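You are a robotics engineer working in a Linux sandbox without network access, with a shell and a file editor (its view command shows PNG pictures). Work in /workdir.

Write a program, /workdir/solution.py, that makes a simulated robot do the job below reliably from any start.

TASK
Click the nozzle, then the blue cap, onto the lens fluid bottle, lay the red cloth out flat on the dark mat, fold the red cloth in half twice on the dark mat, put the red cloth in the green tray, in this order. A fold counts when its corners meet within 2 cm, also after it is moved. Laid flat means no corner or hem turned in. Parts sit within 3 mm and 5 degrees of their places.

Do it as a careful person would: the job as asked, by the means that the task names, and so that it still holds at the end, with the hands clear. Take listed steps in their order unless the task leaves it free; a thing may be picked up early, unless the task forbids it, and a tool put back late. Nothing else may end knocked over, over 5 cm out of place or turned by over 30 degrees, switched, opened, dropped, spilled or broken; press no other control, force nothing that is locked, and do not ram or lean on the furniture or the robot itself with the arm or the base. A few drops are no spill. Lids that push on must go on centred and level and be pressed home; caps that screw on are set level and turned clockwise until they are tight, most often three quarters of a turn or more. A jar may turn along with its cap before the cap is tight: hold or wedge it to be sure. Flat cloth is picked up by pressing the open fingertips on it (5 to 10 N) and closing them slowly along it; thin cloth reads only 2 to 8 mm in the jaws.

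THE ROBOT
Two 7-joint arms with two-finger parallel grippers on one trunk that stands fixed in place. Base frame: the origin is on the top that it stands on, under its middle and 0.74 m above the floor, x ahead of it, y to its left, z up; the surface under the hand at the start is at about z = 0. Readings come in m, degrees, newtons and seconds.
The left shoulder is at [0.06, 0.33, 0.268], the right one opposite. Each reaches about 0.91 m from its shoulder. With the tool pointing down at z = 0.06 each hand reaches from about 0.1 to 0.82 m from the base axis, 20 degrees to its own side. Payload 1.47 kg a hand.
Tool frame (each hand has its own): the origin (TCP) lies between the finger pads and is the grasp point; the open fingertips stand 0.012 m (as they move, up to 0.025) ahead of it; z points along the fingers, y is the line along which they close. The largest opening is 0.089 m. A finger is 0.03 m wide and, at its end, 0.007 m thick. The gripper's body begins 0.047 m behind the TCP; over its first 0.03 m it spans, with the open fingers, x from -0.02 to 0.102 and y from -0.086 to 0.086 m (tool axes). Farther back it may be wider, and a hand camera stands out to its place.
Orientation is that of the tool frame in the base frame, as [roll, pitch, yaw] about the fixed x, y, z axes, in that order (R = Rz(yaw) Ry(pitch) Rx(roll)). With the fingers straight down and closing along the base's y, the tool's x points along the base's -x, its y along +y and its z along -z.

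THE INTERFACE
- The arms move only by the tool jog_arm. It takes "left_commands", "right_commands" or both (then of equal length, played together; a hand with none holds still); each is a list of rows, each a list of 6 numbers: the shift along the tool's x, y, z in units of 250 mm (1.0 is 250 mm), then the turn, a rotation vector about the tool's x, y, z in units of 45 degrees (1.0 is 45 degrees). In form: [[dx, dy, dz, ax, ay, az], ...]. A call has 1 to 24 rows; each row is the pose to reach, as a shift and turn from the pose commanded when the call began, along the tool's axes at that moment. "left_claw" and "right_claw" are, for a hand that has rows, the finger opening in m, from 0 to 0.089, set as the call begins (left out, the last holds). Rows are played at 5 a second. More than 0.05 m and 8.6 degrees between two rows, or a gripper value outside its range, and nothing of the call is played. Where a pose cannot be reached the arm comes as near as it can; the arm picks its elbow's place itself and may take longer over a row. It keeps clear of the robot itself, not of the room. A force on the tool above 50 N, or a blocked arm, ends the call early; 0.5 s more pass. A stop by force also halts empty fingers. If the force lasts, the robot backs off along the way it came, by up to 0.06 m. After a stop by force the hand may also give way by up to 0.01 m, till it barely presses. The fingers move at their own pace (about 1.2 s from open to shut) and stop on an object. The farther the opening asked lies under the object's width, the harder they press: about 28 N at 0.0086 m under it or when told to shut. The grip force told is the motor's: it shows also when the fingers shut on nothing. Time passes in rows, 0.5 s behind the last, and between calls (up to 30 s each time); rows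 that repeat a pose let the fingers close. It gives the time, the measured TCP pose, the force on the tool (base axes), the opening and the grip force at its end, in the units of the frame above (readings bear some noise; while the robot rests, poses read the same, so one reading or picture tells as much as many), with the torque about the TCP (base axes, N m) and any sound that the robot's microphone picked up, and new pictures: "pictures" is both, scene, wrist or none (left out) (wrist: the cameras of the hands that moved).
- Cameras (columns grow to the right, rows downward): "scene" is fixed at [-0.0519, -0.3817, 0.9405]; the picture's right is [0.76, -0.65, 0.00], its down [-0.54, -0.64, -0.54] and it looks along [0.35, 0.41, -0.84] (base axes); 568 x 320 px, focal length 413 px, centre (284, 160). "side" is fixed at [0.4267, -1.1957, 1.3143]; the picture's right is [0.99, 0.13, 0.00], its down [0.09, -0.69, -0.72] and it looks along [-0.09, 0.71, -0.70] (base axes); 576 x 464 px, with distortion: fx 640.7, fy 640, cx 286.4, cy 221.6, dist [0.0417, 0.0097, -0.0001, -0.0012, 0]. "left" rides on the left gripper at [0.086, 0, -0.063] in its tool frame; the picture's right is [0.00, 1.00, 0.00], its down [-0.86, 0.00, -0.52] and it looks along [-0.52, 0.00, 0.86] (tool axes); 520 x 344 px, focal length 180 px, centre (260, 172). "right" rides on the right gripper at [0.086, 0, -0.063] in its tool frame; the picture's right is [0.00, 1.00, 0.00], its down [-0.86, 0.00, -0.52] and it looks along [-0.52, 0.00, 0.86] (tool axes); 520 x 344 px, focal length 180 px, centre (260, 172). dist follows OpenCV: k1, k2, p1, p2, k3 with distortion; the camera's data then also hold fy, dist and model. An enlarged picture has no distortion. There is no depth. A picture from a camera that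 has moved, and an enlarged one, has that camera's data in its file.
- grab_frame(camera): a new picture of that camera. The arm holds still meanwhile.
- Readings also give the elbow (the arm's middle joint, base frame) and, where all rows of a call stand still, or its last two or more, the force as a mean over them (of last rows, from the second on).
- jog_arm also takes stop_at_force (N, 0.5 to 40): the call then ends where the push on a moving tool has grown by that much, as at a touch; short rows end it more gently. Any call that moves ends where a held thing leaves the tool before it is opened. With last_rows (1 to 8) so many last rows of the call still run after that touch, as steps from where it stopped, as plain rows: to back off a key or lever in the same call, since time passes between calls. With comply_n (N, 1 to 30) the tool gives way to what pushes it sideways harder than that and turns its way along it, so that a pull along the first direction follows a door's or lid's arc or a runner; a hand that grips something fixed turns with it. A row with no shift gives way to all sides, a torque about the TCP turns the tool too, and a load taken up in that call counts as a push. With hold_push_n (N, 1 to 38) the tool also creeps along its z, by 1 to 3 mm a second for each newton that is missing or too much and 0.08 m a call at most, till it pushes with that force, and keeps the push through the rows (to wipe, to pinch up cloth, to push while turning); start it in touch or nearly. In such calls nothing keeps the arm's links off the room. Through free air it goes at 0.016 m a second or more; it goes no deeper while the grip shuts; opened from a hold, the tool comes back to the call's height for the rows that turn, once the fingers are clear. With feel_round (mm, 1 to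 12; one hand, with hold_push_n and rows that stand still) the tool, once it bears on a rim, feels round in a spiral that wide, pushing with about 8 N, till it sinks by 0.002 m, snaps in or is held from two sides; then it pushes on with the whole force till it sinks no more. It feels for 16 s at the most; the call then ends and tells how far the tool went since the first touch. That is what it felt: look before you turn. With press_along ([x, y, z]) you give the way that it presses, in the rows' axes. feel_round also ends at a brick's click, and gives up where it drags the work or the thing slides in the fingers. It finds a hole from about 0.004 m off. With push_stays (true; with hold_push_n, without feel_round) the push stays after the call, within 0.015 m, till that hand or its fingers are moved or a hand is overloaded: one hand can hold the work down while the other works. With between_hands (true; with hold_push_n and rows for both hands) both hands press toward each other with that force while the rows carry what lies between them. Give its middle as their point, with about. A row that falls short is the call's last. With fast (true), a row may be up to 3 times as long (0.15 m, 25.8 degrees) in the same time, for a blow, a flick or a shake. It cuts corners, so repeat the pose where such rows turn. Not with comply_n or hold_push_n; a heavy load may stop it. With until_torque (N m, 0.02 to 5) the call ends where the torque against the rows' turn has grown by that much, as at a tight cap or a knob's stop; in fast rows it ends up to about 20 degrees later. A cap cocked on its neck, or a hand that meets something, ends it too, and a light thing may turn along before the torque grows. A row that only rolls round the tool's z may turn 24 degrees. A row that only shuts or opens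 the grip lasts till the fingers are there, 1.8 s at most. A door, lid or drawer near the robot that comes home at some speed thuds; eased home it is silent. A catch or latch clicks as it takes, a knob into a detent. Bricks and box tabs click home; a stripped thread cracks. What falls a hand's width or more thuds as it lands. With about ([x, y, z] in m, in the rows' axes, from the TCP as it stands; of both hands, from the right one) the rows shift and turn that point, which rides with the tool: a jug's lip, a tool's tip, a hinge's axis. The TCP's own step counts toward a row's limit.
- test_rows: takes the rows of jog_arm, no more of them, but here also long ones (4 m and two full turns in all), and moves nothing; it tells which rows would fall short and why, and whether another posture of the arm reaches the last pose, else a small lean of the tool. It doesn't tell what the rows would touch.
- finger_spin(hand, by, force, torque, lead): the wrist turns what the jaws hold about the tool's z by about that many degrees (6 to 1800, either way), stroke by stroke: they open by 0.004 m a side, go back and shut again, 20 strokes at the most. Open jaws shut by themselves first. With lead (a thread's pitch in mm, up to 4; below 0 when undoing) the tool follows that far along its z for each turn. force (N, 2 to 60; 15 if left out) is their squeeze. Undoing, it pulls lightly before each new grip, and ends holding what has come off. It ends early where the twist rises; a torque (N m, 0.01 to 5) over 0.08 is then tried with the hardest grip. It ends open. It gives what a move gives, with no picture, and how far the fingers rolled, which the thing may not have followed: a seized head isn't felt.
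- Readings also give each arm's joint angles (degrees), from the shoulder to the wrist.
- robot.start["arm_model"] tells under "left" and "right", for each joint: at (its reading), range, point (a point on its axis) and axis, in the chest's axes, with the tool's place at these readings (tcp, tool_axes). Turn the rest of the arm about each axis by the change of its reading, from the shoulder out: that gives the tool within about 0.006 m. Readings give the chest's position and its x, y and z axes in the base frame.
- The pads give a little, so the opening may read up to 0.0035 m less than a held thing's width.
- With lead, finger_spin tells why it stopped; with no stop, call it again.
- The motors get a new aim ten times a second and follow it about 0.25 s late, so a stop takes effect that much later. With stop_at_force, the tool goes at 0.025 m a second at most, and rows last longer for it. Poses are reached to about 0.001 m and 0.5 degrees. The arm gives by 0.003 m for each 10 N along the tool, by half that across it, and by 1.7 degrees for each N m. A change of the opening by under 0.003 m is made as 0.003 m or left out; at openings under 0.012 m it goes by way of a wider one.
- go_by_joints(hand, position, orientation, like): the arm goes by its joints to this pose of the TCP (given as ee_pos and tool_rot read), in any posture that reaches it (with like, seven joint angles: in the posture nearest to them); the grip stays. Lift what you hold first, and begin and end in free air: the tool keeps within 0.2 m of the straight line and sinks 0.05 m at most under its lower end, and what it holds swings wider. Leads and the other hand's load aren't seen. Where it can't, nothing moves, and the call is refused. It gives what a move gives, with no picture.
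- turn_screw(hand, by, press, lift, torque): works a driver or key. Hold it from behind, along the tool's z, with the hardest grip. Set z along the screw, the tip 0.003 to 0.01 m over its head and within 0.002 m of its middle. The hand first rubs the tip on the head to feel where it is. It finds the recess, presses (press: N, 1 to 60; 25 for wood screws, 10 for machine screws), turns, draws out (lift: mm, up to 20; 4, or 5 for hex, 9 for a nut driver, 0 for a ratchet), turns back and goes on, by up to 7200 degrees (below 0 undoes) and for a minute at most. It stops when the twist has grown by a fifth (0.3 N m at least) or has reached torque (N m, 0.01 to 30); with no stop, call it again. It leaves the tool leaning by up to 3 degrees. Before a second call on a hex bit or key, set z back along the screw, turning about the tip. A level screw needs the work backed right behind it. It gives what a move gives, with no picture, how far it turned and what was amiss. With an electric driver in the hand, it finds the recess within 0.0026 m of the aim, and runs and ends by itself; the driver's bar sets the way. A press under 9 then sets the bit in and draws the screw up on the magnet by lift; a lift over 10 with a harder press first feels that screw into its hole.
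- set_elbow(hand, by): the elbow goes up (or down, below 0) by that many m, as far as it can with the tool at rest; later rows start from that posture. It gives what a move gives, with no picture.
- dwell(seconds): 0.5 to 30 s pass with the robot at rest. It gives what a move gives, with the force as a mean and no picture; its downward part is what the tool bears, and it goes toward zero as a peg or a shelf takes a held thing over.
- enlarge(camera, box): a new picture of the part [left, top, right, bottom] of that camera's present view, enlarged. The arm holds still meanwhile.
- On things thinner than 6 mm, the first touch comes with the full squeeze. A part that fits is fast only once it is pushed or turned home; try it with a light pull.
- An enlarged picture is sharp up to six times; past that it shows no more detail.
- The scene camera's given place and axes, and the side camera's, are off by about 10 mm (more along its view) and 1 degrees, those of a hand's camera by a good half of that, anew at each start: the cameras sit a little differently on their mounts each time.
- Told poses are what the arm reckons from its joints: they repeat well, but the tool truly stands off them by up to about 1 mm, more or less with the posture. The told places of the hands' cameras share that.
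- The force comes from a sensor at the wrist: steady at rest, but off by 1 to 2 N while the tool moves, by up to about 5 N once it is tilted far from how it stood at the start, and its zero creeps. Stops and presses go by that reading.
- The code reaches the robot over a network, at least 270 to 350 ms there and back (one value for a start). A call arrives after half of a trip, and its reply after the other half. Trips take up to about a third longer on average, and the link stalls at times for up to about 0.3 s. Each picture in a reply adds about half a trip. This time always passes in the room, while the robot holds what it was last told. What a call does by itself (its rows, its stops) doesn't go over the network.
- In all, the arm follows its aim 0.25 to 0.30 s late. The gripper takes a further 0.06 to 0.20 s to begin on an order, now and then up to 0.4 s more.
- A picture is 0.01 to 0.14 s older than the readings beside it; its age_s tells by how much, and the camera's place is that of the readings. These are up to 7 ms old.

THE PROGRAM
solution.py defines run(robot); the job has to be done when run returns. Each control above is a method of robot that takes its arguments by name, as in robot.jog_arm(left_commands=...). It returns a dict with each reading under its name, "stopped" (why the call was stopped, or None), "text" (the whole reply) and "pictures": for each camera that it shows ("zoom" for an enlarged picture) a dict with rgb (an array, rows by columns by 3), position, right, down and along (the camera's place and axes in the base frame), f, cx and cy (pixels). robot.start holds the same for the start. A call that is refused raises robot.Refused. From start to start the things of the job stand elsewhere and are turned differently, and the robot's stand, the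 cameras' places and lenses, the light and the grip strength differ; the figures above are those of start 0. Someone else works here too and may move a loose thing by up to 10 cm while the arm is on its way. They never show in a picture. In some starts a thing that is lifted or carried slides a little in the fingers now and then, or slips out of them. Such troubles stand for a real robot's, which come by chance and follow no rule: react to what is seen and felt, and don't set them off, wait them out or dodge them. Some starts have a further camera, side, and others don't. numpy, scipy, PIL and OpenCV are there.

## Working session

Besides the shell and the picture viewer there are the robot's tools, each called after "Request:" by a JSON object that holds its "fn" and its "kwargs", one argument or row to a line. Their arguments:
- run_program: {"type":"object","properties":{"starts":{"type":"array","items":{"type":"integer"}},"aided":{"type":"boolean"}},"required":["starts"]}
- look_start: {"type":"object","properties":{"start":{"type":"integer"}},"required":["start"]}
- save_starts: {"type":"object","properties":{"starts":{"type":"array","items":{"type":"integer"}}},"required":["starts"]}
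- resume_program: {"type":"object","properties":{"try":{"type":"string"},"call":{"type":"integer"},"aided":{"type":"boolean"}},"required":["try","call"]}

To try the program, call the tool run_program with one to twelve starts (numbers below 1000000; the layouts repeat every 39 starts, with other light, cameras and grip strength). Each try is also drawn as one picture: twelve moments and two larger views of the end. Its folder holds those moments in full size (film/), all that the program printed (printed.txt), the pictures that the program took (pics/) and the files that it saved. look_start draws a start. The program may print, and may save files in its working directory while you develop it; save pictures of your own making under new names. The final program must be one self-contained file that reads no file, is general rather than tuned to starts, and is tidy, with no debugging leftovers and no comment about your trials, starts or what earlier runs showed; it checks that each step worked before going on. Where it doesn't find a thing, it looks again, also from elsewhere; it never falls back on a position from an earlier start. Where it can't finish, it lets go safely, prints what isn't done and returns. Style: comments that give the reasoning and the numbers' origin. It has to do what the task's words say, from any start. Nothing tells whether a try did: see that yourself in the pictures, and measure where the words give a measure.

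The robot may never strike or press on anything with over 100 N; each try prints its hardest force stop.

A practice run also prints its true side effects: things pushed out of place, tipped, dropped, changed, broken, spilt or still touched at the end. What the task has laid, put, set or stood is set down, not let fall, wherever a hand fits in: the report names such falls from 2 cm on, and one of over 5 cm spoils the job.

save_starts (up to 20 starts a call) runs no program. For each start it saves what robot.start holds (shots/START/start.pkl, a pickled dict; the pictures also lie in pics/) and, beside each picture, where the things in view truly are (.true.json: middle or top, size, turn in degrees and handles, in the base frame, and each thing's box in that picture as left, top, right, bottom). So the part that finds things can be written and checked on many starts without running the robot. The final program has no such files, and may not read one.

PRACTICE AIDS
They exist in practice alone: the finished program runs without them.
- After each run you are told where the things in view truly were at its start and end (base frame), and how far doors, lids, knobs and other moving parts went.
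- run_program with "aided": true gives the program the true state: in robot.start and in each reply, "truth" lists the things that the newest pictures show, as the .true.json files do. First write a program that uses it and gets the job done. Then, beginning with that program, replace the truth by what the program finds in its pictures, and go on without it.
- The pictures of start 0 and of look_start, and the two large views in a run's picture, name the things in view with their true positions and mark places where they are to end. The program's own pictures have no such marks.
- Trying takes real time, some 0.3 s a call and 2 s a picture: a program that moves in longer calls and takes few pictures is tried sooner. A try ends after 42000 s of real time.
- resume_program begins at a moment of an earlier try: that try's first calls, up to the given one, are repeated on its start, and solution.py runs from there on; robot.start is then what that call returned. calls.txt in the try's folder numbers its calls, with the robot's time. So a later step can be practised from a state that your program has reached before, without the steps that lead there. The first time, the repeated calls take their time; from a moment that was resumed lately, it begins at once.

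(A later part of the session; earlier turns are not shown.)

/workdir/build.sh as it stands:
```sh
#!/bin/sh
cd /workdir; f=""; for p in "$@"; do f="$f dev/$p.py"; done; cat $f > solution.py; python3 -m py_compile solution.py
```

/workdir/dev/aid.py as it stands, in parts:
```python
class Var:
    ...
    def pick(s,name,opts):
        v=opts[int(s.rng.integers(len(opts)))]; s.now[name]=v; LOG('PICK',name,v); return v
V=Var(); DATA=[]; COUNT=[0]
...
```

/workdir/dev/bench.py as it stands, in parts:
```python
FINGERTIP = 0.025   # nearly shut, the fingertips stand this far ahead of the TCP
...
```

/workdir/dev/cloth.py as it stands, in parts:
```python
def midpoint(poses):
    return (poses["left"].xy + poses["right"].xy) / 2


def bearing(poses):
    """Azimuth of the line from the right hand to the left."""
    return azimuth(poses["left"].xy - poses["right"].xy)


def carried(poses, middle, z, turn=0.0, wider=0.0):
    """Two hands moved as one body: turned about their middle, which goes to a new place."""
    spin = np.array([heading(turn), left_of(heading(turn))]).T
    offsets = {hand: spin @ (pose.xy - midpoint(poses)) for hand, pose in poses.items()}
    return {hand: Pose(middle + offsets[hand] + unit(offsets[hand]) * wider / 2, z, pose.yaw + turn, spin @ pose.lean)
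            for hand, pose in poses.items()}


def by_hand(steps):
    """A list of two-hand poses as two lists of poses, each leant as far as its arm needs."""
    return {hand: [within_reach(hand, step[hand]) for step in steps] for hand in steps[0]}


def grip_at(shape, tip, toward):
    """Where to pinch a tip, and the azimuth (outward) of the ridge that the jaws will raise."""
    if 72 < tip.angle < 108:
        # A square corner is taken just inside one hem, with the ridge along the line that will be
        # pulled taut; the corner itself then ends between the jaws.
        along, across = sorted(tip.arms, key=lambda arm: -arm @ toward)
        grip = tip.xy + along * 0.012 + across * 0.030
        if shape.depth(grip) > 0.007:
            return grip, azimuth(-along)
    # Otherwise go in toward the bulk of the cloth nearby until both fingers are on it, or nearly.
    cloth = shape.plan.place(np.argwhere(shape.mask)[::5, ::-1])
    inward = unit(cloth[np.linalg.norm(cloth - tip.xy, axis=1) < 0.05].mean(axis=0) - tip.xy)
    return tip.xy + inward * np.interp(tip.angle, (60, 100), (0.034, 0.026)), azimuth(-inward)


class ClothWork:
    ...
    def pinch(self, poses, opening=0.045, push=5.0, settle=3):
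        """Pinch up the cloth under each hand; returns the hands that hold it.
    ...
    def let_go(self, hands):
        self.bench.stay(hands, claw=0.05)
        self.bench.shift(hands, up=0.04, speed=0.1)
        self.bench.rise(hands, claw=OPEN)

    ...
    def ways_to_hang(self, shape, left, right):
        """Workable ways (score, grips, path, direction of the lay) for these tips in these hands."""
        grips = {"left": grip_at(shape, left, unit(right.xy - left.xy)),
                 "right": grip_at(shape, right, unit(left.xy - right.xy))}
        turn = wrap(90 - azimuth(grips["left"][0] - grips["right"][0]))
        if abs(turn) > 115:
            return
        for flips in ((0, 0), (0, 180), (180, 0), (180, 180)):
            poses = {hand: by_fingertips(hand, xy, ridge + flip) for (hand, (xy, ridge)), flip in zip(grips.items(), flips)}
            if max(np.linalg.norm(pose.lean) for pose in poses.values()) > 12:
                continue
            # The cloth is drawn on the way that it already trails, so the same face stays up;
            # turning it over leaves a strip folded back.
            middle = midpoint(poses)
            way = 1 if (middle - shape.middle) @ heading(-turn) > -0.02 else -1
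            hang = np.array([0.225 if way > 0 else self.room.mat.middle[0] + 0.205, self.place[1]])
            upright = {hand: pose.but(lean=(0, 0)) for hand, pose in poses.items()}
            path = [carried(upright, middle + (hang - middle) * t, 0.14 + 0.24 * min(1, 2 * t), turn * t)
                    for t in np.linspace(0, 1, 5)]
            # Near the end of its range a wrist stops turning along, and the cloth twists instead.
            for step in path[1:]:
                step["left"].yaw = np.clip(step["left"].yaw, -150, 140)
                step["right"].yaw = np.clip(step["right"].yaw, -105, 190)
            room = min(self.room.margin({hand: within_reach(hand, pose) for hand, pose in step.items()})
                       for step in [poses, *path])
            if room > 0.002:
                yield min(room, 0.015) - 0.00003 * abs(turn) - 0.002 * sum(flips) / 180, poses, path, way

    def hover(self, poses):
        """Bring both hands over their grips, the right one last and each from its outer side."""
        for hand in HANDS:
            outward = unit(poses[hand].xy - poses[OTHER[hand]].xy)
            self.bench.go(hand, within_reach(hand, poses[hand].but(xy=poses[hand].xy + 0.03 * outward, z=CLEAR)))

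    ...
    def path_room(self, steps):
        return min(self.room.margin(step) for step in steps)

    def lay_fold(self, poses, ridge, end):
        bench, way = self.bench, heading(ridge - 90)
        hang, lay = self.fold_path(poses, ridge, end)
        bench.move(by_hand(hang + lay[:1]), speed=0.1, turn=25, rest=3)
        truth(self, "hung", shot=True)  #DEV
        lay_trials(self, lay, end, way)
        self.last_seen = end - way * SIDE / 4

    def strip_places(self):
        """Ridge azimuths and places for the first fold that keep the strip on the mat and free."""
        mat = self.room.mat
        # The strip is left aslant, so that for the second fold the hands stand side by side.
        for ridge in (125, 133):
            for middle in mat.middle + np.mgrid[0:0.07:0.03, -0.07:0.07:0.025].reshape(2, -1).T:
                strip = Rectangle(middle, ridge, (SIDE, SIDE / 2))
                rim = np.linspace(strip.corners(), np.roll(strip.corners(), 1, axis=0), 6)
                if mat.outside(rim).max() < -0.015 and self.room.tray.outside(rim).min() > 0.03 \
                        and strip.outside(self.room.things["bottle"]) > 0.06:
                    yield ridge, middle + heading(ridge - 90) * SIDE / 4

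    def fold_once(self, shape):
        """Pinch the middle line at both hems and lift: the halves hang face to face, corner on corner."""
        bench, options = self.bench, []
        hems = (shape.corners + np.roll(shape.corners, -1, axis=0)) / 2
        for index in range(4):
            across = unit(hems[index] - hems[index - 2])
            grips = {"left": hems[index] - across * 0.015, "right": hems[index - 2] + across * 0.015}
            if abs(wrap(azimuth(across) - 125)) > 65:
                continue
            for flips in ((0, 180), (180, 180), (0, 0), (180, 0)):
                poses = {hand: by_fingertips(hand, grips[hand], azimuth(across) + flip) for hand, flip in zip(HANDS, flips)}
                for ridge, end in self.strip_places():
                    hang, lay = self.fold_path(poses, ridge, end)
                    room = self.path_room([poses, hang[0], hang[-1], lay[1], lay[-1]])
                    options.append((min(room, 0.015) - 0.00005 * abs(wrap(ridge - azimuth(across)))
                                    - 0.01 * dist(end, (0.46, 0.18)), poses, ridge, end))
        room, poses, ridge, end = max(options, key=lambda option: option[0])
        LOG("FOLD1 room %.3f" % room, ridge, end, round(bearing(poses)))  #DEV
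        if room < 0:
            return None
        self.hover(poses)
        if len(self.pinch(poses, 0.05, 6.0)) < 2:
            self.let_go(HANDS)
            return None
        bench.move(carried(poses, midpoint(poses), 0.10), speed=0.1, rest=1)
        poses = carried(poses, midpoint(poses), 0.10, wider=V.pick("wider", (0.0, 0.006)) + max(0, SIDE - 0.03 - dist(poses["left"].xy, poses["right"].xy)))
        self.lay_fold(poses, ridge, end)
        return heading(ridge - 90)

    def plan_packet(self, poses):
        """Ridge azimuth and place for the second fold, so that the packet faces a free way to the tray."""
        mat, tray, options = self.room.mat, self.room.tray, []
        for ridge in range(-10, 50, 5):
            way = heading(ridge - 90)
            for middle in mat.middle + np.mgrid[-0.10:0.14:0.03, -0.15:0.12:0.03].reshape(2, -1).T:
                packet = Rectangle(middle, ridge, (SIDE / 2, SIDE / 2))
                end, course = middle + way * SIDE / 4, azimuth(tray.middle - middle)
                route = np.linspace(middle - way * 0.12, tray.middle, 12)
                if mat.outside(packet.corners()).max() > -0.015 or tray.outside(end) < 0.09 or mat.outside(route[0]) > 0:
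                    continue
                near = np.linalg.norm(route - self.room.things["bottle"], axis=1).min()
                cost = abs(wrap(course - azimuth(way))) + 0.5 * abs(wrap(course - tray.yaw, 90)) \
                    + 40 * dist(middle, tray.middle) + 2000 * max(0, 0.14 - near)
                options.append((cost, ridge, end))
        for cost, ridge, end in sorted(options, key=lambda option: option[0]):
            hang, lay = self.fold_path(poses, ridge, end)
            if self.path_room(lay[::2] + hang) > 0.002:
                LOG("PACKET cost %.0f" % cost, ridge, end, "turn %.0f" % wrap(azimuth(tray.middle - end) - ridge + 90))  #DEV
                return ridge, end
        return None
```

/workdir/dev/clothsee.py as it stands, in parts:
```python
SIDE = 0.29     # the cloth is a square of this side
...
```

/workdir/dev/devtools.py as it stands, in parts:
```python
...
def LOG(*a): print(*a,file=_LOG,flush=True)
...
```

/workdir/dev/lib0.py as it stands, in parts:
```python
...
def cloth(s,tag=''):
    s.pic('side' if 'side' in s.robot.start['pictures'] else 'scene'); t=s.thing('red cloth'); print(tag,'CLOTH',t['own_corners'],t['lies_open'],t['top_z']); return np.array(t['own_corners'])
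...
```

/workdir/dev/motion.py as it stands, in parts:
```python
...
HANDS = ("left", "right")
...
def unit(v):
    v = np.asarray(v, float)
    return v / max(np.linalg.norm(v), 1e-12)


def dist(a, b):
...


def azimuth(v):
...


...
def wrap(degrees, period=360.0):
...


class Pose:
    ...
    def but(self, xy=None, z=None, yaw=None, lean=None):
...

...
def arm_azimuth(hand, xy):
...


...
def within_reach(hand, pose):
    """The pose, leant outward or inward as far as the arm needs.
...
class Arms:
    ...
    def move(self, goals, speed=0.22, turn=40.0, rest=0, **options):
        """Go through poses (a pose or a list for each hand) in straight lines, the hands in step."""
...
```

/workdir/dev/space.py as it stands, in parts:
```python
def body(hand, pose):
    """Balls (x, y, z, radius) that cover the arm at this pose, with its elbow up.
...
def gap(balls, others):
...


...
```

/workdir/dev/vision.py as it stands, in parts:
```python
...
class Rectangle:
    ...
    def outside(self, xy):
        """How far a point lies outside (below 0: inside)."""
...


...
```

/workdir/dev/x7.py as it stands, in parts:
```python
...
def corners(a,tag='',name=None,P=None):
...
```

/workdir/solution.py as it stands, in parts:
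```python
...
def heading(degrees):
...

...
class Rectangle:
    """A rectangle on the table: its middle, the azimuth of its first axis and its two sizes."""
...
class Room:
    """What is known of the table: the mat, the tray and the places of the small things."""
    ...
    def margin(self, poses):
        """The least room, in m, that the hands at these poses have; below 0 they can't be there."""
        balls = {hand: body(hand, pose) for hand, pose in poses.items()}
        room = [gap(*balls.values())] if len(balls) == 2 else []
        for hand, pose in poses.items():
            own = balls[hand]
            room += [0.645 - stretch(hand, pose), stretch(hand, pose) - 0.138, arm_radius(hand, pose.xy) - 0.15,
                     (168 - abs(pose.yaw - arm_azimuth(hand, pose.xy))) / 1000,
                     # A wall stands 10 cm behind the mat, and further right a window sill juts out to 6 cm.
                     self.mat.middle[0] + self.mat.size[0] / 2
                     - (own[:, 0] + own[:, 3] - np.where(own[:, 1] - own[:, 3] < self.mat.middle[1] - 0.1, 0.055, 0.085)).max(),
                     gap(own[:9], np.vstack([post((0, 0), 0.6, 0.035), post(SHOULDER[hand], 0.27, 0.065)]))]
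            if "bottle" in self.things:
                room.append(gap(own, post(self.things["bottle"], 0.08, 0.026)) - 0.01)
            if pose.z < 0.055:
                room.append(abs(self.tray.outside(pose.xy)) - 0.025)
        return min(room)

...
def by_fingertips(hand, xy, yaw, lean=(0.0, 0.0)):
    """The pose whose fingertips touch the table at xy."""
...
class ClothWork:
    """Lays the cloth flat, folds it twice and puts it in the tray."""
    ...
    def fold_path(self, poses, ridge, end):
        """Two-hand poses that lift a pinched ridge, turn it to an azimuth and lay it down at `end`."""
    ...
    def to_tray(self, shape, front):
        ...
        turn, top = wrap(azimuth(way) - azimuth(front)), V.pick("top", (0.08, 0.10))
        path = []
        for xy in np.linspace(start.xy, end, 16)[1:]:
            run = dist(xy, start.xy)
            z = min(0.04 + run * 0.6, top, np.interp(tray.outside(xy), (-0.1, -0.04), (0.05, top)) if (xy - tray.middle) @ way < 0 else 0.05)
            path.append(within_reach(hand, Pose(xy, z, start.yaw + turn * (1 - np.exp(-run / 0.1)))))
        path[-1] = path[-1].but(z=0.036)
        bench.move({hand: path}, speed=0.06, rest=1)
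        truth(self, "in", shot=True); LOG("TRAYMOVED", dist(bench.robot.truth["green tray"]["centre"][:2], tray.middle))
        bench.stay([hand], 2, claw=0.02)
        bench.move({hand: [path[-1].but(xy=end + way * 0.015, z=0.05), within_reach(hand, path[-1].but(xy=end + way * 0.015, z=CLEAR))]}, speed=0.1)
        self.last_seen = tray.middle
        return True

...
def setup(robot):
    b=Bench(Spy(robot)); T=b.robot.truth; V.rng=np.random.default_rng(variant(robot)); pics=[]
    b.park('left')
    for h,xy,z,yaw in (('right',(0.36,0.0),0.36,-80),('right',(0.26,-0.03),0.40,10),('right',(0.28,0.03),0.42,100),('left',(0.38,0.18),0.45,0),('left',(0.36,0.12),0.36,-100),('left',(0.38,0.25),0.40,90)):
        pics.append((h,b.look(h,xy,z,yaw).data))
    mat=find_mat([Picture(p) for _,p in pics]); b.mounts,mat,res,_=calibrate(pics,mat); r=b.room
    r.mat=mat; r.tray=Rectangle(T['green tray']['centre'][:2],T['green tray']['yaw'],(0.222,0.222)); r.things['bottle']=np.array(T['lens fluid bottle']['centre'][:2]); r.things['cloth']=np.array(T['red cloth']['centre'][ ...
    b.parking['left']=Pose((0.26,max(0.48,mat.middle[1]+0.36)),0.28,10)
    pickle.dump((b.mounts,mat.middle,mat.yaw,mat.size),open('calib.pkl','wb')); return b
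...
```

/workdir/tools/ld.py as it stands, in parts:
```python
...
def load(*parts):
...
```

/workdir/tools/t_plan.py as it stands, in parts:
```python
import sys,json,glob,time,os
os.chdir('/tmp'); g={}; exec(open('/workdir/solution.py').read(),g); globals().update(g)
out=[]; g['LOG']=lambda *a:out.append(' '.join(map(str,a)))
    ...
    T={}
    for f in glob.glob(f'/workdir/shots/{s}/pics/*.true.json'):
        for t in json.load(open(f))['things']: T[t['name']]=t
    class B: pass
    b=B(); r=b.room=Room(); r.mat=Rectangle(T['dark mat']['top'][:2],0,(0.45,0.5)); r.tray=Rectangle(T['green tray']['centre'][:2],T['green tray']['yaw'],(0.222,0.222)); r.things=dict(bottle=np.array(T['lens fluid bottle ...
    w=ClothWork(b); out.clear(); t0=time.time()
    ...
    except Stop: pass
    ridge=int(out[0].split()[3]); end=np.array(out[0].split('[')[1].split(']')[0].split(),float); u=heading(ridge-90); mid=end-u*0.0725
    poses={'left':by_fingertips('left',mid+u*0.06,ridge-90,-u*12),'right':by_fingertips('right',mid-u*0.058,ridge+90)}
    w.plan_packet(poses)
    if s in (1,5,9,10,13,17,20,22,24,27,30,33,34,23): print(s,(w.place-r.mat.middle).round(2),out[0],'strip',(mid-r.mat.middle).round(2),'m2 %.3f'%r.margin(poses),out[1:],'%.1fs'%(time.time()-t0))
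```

```bash
cd /workdir && cat > /tmp/t2.py <<'E'
import sys,json,glob,time,os
os.chdir('/tmp'); g={}; src=open('/workdir/solution.py').read().replace("        return min(room)","        self.last=room\n        return min(room)"); exec(src,g); globals().update(g)
for s in (5,17,22,34):
    T={}
    for f in glob.glob(f'/workdir/shots/{s}/pics/*.true.json'):
        for t in json.load(open(f))['things']: T[t['name']]=t
    class B: pass
    b=B(); r=b.room=Room(); r.mat=Rectangle(T['dark mat']['top'][:2],0,(0.45,0.5)); r.tray=Rectangle(T['green tray']['centre'][:2],T['green tray']['yaw'],(0.222,0.222)); r.things=dict(bottle=np.array(T['lens fluid bottle']['centre'][:2]),cloth=0)
    w=ClothWork(b); print(s,r.mat.middle,r.tray.middle,r.things['bottle'])
    mid=np.array([0.41,0.2]); u=heading(35)
    poses={'left':by_fingertips('left',mid+u*0.06,35,-u*12),'right':by_fingertips('right',mid-u*0.058,35+180)}
    print([(p.yaw) for p in poses.values()])
    for ridge,end in ((35,(0.40,0.08)),(20,(0.40,0.08)),(50,(0.40,0.10)),(35,(0.42,0.12))):
        hang,lay=w.fold_path(poses,ridge,np.array(end))
        for st in (lay[0],lay[2],lay[-1]):
            r.margin(st); print(ridge,end,(np.array(r.last)*1000).round())
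E
python3 /tmp/t2.py; grep -l "cloth tray" shots/*/pics/*.json | head -3; grep -h -o '{"name": "cloth tray[^}]*}' shots/38/pics/*.true.json | head -2
```

```text
5 [0.405 0.18 ] [ 0.523 -0.09 ] [0.129 0.038]
[35.0, 215.00000000000003]
35 (0.4, 0.08) [-10. 361. 146. 107. 128. 277. 139. 259. 106. 401. 438.  28. 437. 172. 163.]
35 (0.4, 0.08) [ 15. 348. 159. 160. 117. 234. 181. 253. 163. 344. 393.  22. 394. 168. 105.]
35 (0.4, 0.08) [ 35. 262. 245. 282. 105. 151. 294. 255.  89. 243. 264. 328.   7. 281. 197.  69.  52.]
20 (0.4, 0.08) [-42. 303. 204. 168. 147. 210. 216. 259.  54. 453. 492.  40. 398. 236. 207.]
20 (0.4, 0.08) [-18. 299. 208. 202. 135. 185. 239. 259. 122. 385. 435.  35. 367. 207. 136.]
20 (0.4, 0.08) [ 15. 237. 270. 298. 119. 128. 320. 259.  75. 232. 275. 339.  24. 293. 198.  66.  66.]
50 (0.4, 0.1) [ 23. 411.  96.  52. 109. 344.  69. 248. 144. 363. 397.  15. 460. 128. 139.]
50 (0.4, 0.1) [ 41. 396. 111. 119. 101. 287. 128. 227. 188. 319. 367.   8. 403. 135.  91.]
50 (0.4, 0.1) [ 42. 298. 209. 257.  93. 176. 261. 243. 119. 233. 274. 337.  -8. 262. 212.  86.  50.]
35 (0.42, 0.12) [-26. 341. 166. 126. 137. 257. 166. 259.  64. 443. 482.  27. 417. 215. 192.]
35 (0.42, 0.12) [  0. 332. 175. 172. 125. 214. 200. 259. 120. 387. 438.  21. 374. 206. 134.]
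35 (0.42, 0.12) [ 28. 257. 250. 283. 111. 131. 299. 259. 127. 198. 309. 372.   8. 261. 225.  92.  72.]
17 [0.355 0.23 ] [ 0.506 -0.099] [ 0.287 -0.046]
[35.0, 215.00000000000003]
35 (0.4, 0.08) [-10. 361. 146. 107. 128. 227. 139. 295. 106. 401. 438.  28. 380. 172. 226.]
35 (0.4, 0.08) [ 15. 348. 159. 160. 117. 184. 181. 233. 163. 344. 393.  22. 314. 168. 144.]
35 (0.4, 0.08) [ 35. 262. 245. 282. 105.  71. 294. 169.  96. 243. 264. 328.   7. 231. 197. -20.  77.]
20 (0.4, 0.08) [-42. 303. 204. 168. 147. 160. 216. 312.  54. 453. 492.  40. 348. 236. 253.]
20 (0.4, 0.08) [-18. 299. 208. 202. 135. 135. 239. 243. 122. 385. 435.  35. 297. 207. 168.]
20 (0.4, 0.08) [ 15. 237. 270. 298. 119.  55. 320. 158.  80. 232. 275. 339.  24. 243. 198.   6.  93.]
50 (0.4, 0.1) [ 23. 411.  96.  52. 109. 294.  69. 291. 144. 363. 397.  15. 410. 128. 211.]
50 (0.4, 0.1) [ 41. 396. 111. 119. 101. 237. 128. 236. 188. 319. 367.   8. 323. 135. 132.]
50 (0.4, 0.1) [ 42. 298. 209. 257.  93. 125. 261. 183. 128. 233. 274. 337.  -8. 212. 212. -14.  78.]
35 (0.42, 0.12) [-26. 341. 166. 126. 137. 207. 166. 334.  64. 443. 482.  27. 367. 215. 257.]
35 (0.42, 0.12) [  0. 332. 175. 172. 125. 164. 200. 275. 120. 387. 438.  21. 324. 206. 176.]
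35 (0.42, 0.12) [ 28. 257. 250. 283. 111.  81. 299. 210. 123. 198. 309. 372.   8. 211. 225.  18. 104.]
22 [0.405 0.23 ] [ 0.514 -0.052] [ 0.323 -0.135]
[35.0, 215.00000000000003]
35 (0.4, 0.08) [-10. 361. 146. 107. 128. 277. 139. 370. 106. 401. 438.  28. 430. 172. 283.]
35 (0.4, 0.08) [ 15. 348. 159. 160. 117. 234. 181. 302. 163. 344. 393.  22. 364. 168. 224.]
35 (0.4, 0.08) [ 35. 262. 245. 282. 105. 121. 294. 207.  40. 243. 264. 328.   7. 281. 197.  64.  43.]
20 (0.4, 0.08) [-42. 303. 204. 168. 147. 210. 216. 381.  54. 453. 492.  40. 398. 236. 277.]
20 (0.4, 0.08) [-18. 299. 208. 202. 135. 185. 239. 306. 122. 385. 435.  35. 347. 207. 248.]
20 (0.4, 0.08) [ 15. 237. 270. 298. 119. 105. 320. 190.  28. 232. 275. 339.  24. 293. 198.  92.  47.]
50 (0.4, 0.1) [ 23. 411.  96.  52. 109. 344.  69. 371. 144. 363. 397.  15. 460. 128. 283.]
50 (0.4, 0.1) [ 41. 396. 111. 119. 101. 287. 128. 311. 188. 319. 367.   8. 373. 135. 210.]
50 (0.4, 0.1) [ 42. 298. 209. 257.  93. 175. 261. 239.  68. 233. 274. 337.  -8. 262. 212.  57.  35.]
35 (0.42, 0.12) [-26. 341. 166. 126. 137. 257. 166. 409.  64. 443. 482.  27. 417. 215. 280.]
35 (0.42, 0.12) [  0. 332. 175. 172. 125. 214. 200. 344. 120. 387. 438.  21. 374. 206. 260.]
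35 (0.42, 0.12) [ 28. 257. 250. 283. 111. 131. 299. 252.  81. 198. 309. 372.   8. 261. 225. 101.  33.]
34 [0.355 0.23 ] [ 0.509 -0.05 ] [ 0.283 -0.112]
[35.0, 215.00000000000003]
35 (0.4, 0.08) [-10. 361. 146. 107. 128. 227. 139. 354. 106. 401. 438.  28. 380. 172. 269.]
35 (0.4, 0.08) [ 15. 348. 159. 160. 117. 184. 181. 292. 163. 344. 393.  22. 314. 168. 201.]
35 (0.4, 0.08) [ 35. 262. 245. 282. 105.  71. 294. 216.  10. 243. 264. 328.   7. 231. 197.  39.  59.]
20 (0.4, 0.08) [-42. 303. 204. 168. 147. 160. 216. 370.  54. 453. 492.  40. 348. 236. 262.]
20 (0.4, 0.08) [-18. 299. 208. 202. 135. 135. 239. 300. 122. 385. 435.  35. 297. 207. 227.]
20 (0.4, 0.08) [ 15. 237. 270. 298. 119.  55. 320. 200.  -0. 232. 275. 339.  24. 243. 198.  69.  68.]
50 (0.4, 0.1) [ 23. 411.  96.  52. 109. 294.  69. 351. 144. 363. 397.  15. 410. 128. 262.]
50 (0.4, 0.1) [ 41. 396. 111. 119. 101. 237. 128. 297. 188. 319. 367.   8. 323. 135. 178.]
50 (0.4, 0.1) [ 42. 298. 209. 257.  93. 125. 261. 241.  41. 233. 274. 337.  -8. 212. 212.  41.  53.]
35 (0.42, 0.12) [-26. 341. 166. 126. 137. 207. 166. 394.  64. 443. 482.  27. 367. 215. 265.]
35 (0.42, 0.12) [  0. 332. 175. 172. 125. 164. 200. 334. 120. 387. 438.  21. 324. 206. 231.]
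35 (0.42, 0.12) [ 28. 257. 250. 283. 111.  81. 299. 258.  53. 198. 309. 372.   8. 211. 225.  81.  53.]
shots/0/pics/000_left.true.json
shots/0/pics/000_right.true.json
shots/0/pics/000_scene.true.json
{"name": "cloth tray", "top": [0.586, -0.086, 0.004], "size": [0.216, 0.216], "yaw": -80.0}
{"name": "cloth tray", "top": [0.586, -0.086, 0.004], "size": [0.216, 0.216], "yaw": -80.0}
```

```bash
cd /workdir && python3 - <<'E'
import re
s=open('dev/cloth.py').read()
old=s[s.index('def by_hand(steps):'):s.index('def grip_at(')]
new='''def eased(poses):
    """Two-hand poses, leant as far as the arms need to reach them and to keep clear of each other."""
    poses = {hand: within_reach(hand, pose) for hand, pose in poses.items()}
    right, left = poses["right"], body("left", poses["left"])
    # The mat lies before the left shoulder, so it is the right wrist that has to keep back.
    for lean in range(0, 25, 3):
        leant = right.but(lean=right.lean + heading(arm_azimuth("right", right.xy) + 25) * lean)
        leant = leant.but(xy=right.xy - FINGERTIP * (leant.R - right.R)[:2, 2])
        if gap(left, body("right", leant)) > 0.008:
            break
    return {"left": poses["left"], "right": leant}


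def by_hand(steps):
    """A list of two-hand poses as two lists of poses."""
    steps = [eased(step) for step in steps]
    return {hand: [step[hand] for step in steps] for hand in HANDS}


'''
s=s.replace(old,new)
s=s.replace('''        return min(self.room.margin(step) for step in steps)''','''        return min(self.room.margin(eased(step)) for step in steps)''')
s=s.replace('''            room = min(self.room.margin({hand: within_reach(hand, pose) for hand, pose in step.items()})
                       for step in [poses, *path])
''','''            room = min(self.room.margin(poses), self.path_room(path))
''')
old=s[s.index('    def strip_places(self):'):s.index('    def plan_packet(')]
new='''    def strip_places(self):
        """Ridge azimuths and places for the first fold that keep the strip on the mat and free, best first."""
        mat, places = self.room.mat, []
        # The strip is left aslant, so that for the second fold the hands stand side by side.
        for ridge in (105, 115, 125, 133):
            for middle in mat.middle + np.mgrid[-0.04:0.09:0.02, -0.09:0.08:0.02].reshape(2, -1).T:
                strip = Rectangle(middle, ridge, (SIDE, SIDE / 2))
                rim = np.linspace(strip.corners(), np.roll(strip.corners(), 1, axis=0), 6)
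                if mat.outside(rim).max() < -0.015 and self.room.tray.outside(rim).min() > 0.025 \\
                        and strip.outside(self.room.things["bottle"]) > 0.06:
                    places.append((dist(middle, (0.41, 0.14)) + abs(ridge - 125) / 300, ridge, middle))
        return [(ridge, middle + heading(ridge - 90) * SIDE / 4) for _, ridge, middle in sorted(places, key=lambda p: p[0])]

    def plan_strip(self, shape):
        """Grips, ridge azimuth and place for the first fold, or None."""
        hems, grips = (shape.corners + np.roll(shape.corners, -1, axis=0)) / 2, []
        for index in range(4):
            across = unit(hems[index] - hems[index - 2])
            ends = hems[index] - across * 0.015, hems[index - 2] + across * 0.015
            for flips in ((0, 180), (180, 180), (0, 0), (180, 0)):
                poses = {hand: by_fingertips(hand, xy, azimuth(across) + flip) for hand, xy, flip in zip(HANDS, ends, flips)}
                if abs(wrap(azimuth(across) - 115)) < 70 and self.room.margin(poses) > 0.002:
                    grips.append(poses)
        for ridge, end in self.strip_places():
            for poses in sorted(grips, key=lambda poses: abs(wrap(bearing(poses) - ridge))):
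                hang, lay = self.fold_path(poses, ridge, end)
                if self.path_room([lay[-1], lay[0], lay[2], hang[0]]) > 0.004:
                    return poses, ridge, end
        return None

    def fold_once(self, shape):
        """Pinch the middle line at both hems and lift: the halves hang face to face, corner on corner."""
        bench, plan = self.bench, self.plan_strip(shape)
        if plan is None:
            return None
        poses, ridge, end = plan
        LOG("FOLD1", ridge, end, round(bearing(poses)))  #DEV
        self.hover(poses)
        if len(self.pinch(poses, 0.05, 6.0)) < 2:
            self.let_go(HANDS)
            return None
        bench.move(carried(poses, midpoint(poses), 0.10), speed=0.1, rest=1)
        poses = carried(poses, midpoint(poses), 0.10, wider=V.pick("wider", (0.0, 0.006)) + max(0, SIDE - 0.03 - dist(poses["left"].xy, poses["right"].xy)))
        self.lay_fold(poses, ridge, end)
        return heading(ridge - 90)

'''
s=s.replace(old,new)
open('dev/cloth.py','w').write(s)
t=open('tools/t_plan.py').read()
t=t.replace("ridge=int(out[0].split()[3])","if not out: print(s,'NO FOLD1'); continue\n    ridge=int(out[0].split()[1])").replace("if s in (1,5,9,10,13,17,20,22,24,27,30,33,34,23): ","")
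t=t.replace("    w.plan_packet(poses)","    poses=eased(poses); w.plan_packet(poses)")
open('tools/t_plan.py','w').write(t)
E
./build.sh motion vision space clothsee bench cloth fold2x devtools aid aid2 r8 && python3 tools/t_plan.py
```

```text
0 [0.03 0.02] FOLD1 125 [0.4244 0.2216] 90 strip [-0.04 -0.05] m2 0.015 ['PACKET cost 13 20 [0.4798 0.1319] turn -0'] 0.1s
1 [ 0.03 -0.06] FOLD1 125 [0.4744 0.2016] 90 strip [ 0.06 -0.07] m2 0.009 ['PACKET cost 14 10 [0.4476 0.0686] turn 2'] 0.1s
2 [ 0.03 -0.03] FOLD1 125 [0.4644 0.1816] 90 strip [0.   0.01] m2 0.009 ['PACKET cost 19 20 [ 0.4798 -0.0281] turn -0'] 0.2s
3 [ 0.03 -0.05] FOLD1 125 [0.4644 0.1916] 90 strip [ 0.   -0.03] m2 0.009 ['PACKET cost 25 10 [0.5276 0.1686] turn 1'] 0.2s
4 [ 0.03 -0.05] FOLD1 125 [0.4644 0.1916] 90 strip [ 0.   -0.03] m2 0.009 ['PACKET cost 17 10 [0.4976 0.0486] turn 0'] 0.2s
5 [0.03 0.04] FOLD1 125 [0.4644 0.2516] 90 strip [0.   0.03] m2 0.013 ['PACKET cost 15 5 [0.4913 0.1378] turn 3'] 0.1s
6 [0.03 0.02] FOLD1 125 [0.4644 0.1716] 90 strip [0.   0.05] m2 0.008 ['PACKET cost 22 10 [0.5276 0.1286] turn 1'] 0.1s
7 [ 0.03 -0.05] FOLD1 125 [0.4744 0.1916] 90 strip [ 0.06 -0.03] m2 0.008 ['PACKET cost 34 10 [0.4776 0.1086] turn -1'] 0.2s
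8 [0.03 0.02] FOLD1 125 [0.4644 0.1916] 90 strip [ 0.   -0.03] m2 0.009 ['PACKET cost 14 20 [0.4798 0.0819] turn -2'] 0.1s
9 [0.03 0.05] FOLD1 125 [0.4444 0.1916] 90 strip [-0.02 -0.03] m2 0.011 ['PACKET cost 12 20 [0.5098 0.1119] turn -0'] 0.1s
10 [ 0.03 -0.06] FOLD1 125 [0.4344 0.2016] 90 strip [ 0.02 -0.07] m2 0.013 ['PACKET cost 22 10 [0.4776 0.1586] turn -1'] 0.2s
11 [ 0.03 -0.03] FOLD1 125 [0.4644 0.2216] 90 strip [ 0.   -0.05] m2 0.011 ['PACKET cost 19 10 [0.5276 0.1586] turn 0'] 0.1s
12 [ 0.03 -0.06] FOLD1 125 [0.4744 0.2016] 90 strip [ 0.06 -0.07] m2 0.009 ['PACKET cost 15 5 [0.4413 0.0678] turn 3'] 0.1s
13 [ 0.03 -0.01] FOLD1 125 [0.4744 0.2416] 90 strip [ 0.06 -0.03] m2 0.011 ['PACKET cost 18 10 [0.4776 0.2486] turn 2'] 0.1s
14 [0.03 0.  ] FOLD1 125 [0.4444 0.1916] 90 strip [-0.02 -0.03] m2 0.011 ['PACKET cost 18 10 [0.5276 0.1086] turn -1'] 0.1s
15 [0.03 0.02] FOLD1 125 [0.4744 0.2016] 90 strip [0.06 0.03] m2 0.009 ['PACKET cost 25 0 [0.465  0.0875] turn 3'] 0.1s
16 [ 0.03 -0.03] FOLD1 125 [0.4644 0.2016] 90 strip [ 0.   -0.07] m2 0.010 ['PACKET cost 15 25 [0.4556 0.1043] turn 0'] 0.1s
17 [0.03 0.01] FOLD1 125 [0.4744 0.2216] 90 strip [ 0.06 -0.05] m2 0.010 ['PACKET cost 13 25 [0.4056 0.1043] turn 1'] 0.1s
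18 [ 0.03 -0.04] FOLD1 125 [0.4644 0.1916] 90 strip [ 0.   -0.03] m2 0.009 ['PACKET cost 14 10 [0.4976 0.0786] turn 1'] 0.1s
19 [ 0.03 -0.02] FOLD1 125 [0.4644 0.1916] 90 strip [ 0.   -0.03] m2 0.009 ['PACKET cost 13 25 [0.4856 0.0243] turn -2'] 0.1s
20 [ 0.03 -0.01] FOLD1 125 [0.4344 0.2216] 90 strip [ 0.02 -0.05] m2 0.014 ['PACKET cost 14 10 [0.4476 0.0986] turn 3'] 0.1s
21 [ 0.03 -0.01] FOLD1 125 [0.4644 0.1916] 90 strip [ 0.   -0.03] m2 0.009 ['PACKET cost 27 5 [0.5213 0.1378] turn -0'] 0.1s
22 [0.03 0.02] FOLD1 125 [0.4844 0.3016] 90 strip [0.02 0.03] m2 0.013 ['PACKET cost 14 0 [0.515  0.1875] turn -0'] 0.2s
23 [0.03 0.02] FOLD1 125 [0.4644 0.1716] 90 strip [0.   0.05] m2 0.008 ['PACKET cost 17 10 [ 0.4976 -0.1414] turn -2'] 0.1s
24 [0.03 0.02] FOLD1 125 [0.4544 0.2216] 90 strip [ 0.04 -0.05] m2 0.012 ['PACKET cost 14 35 [0.3866 0.1106] turn -2'] 0.1s
25 [ 0.03 -0.02] FOLD1 125 [0.4744 0.2016] 90 strip [ 0.06 -0.07] m2 0.009 ['PACKET cost 13 20 [0.4298 0.1019] turn 1'] 0.1s
26 [ 0.03 -0.04] FOLD1 125 [0.4644 0.1916] 90 strip [ 0.   -0.03] m2 0.009 ['PACKET cost 13 10 [0.4976 0.0186] turn 1'] 0.1s
27 [0.03 0.  ] FOLD1 125 [0.4744 0.2216] 90 strip [ 0.06 -0.05] m2 0.010 ['PACKET cost 14 20 [0.4298 0.1019] turn -2'] 0.1s
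28 [ 0.03 -0.06] FOLD1 125 [0.4744 0.2016] 90 strip [ 0.06 -0.07] m2 0.009 ['PACKET cost 24 10 [0.4776 0.1586] turn -1'] 0.2s
29 [0.03 0.03] FOLD1 125 [0.4644 0.1716] 90 strip [0.   0.05] m2 0.008 ['PACKET cost 27 5 [0.5213 0.0378] turn -1'] 0.1s
30 [0.03 0.04] FOLD1 125 [0.4644 0.2016] 90 strip [0.   0.03] m2 0.010 ['PACKET cost 14 -10 [0.4724 0.0586] turn 3'] 0.1s
31 [ 0.03 -0.02] FOLD1 125 [0.4444 0.1916] 90 strip [-0.02 -0.03] m2 0.011 ['PACKET cost 21 5 [0.5213 0.1378] turn -1'] 0.1s
32 [ 0.03 -0.02] FOLD1 125 [0.4644 0.1916] 90 strip [ 0.   -0.03] m2 0.009 ['PACKET cost 22 10 [0.4976 0.0786] turn -0'] 0.1s
33 [0.03 0.05] FOLD1 125 [0.4444 0.2116] 90 strip [-0.02 -0.01] m2 0.012 ['PACKET cost 27 10 [0.5276 0.1686] turn 0'] 0.1s
34 [0.03 0.05] FOLD1 125 [0.4744 0.3216] 179 strip [0.06 0.05] m2 0.010 ['PACKET cost 25 45 [0.3363 0.1187] turn 1'] 0.3s
35 [ 0.03 -0.01] FOLD1 125 [0.4644 0.2016] 90 strip [ 0.   -0.07] m2 0.010 ['PACKET cost 16 20 [0.4798 0.1619] turn -1'] 0.1s
36 [ 0.03 -0.06] FOLD1 125 [0.4644 0.1916] 90 strip [ 0.   -0.03] m2 0.009 ['PACKET cost 20 10 [0.5276 0.1086] turn -1'] 0.2s
37 [ 0.03 -0.04] FOLD1 125 [0.4644 0.2016] 90 strip [ 0.   -0.07] m2 0.010 ['PACKET cost 20 20 [0.5098 0.1319] turn -0'] 0.1s
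38 [ 0.03 -0.01] FOLD1 125 [0.4444 0.2016] 90 strip [-0.02 -0.07] m2 0.012 ['PACKET cost 16 10 [0.5276 0.2186] turn 1'] 0.1s
```

```bash
cd /workdir && python3 - <<'E'
s=open('dev/cloth.py').read()
s=s.replace('''+ 40 * dist(middle, tray.middle) + 2000 * max(0, 0.14 - near)''','''+ 40 * dist(middle, tray.middle) + 2000 * max(0, 0.14 - near) + 1.3 * max(0, 25 - ridge)''')
open('dev/cloth.py','w').write(s)
E
./build.sh motion vision space clothsee bench cloth fold2x devtools aid aid2 r8 && python3 tools/t_plan.py | cut -c1-150 | awk 'NR%4==1'
```

```text
0 [0.03 0.02] FOLD1 125 [0.4244 0.2216] 90 strip [-0.04 -0.05] m2 0.015 ['PACKET cost 16 25 [0.4556 0.1343] turn 0'] 0.1s
4 [ 0.03 -0.05] FOLD1 125 [0.4644 0.1916] 90 strip [ 0.   -0.03] m2 0.009 ['PACKET cost 25 25 [0.4256 0.0543] turn -1'] 0.1s
8 [0.03 0.02] FOLD1 125 [0.4644 0.1916] 90 strip [ 0.   -0.03] m2 0.009 ['PACKET cost 17 25 [0.4556 0.0843] turn -1'] 0.1s
12 [ 0.03 -0.06] FOLD1 125 [0.4744 0.2016] 90 strip [ 0.06 -0.07] m2 0.009 ['PACKET cost 27 25 [0.3756 0.1043] turn -5'] 0.1s
16 [ 0.03 -0.03] FOLD1 125 [0.4644 0.2016] 90 strip [ 0.   -0.07] m2 0.010 ['PACKET cost 15 25 [0.4556 0.1043] turn 0'] 0.1s
20 [ 0.03 -0.01] FOLD1 125 [0.4344 0.2216] 90 strip [ 0.02 -0.05] m2 0.014 ['PACKET cost 19 25 [0.4056 0.1043] turn -1'] 0.1s
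24 [0.03 0.02] FOLD1 125 [0.4544 0.2216] 90 strip [ 0.04 -0.05] m2 0.012 ['PACKET cost 14 35 [0.3866 0.1106] turn -2'] 0.1s
28 [ 0.03 -0.06] FOLD1 125 [0.4744 0.2016] 90 strip [ 0.06 -0.07] m2 0.009 ['PACKET cost 28 25 [0.4356 0.0443] turn -2'] 0.1s
32 [ 0.03 -0.02] FOLD1 125 [0.4644 0.1916] 90 strip [ 0.   -0.03] m2 0.009 ['PACKET cost 31 25 [0.4256 0.0843] turn -0'] 0.1s
36 [ 0.03 -0.06] FOLD1 125 [0.4644 0.1916] 90 strip [ 0.   -0.03] m2 0.009 ['PACKET cost 26 25 [0.4856 0.0243] turn -4'] 0.1s
```

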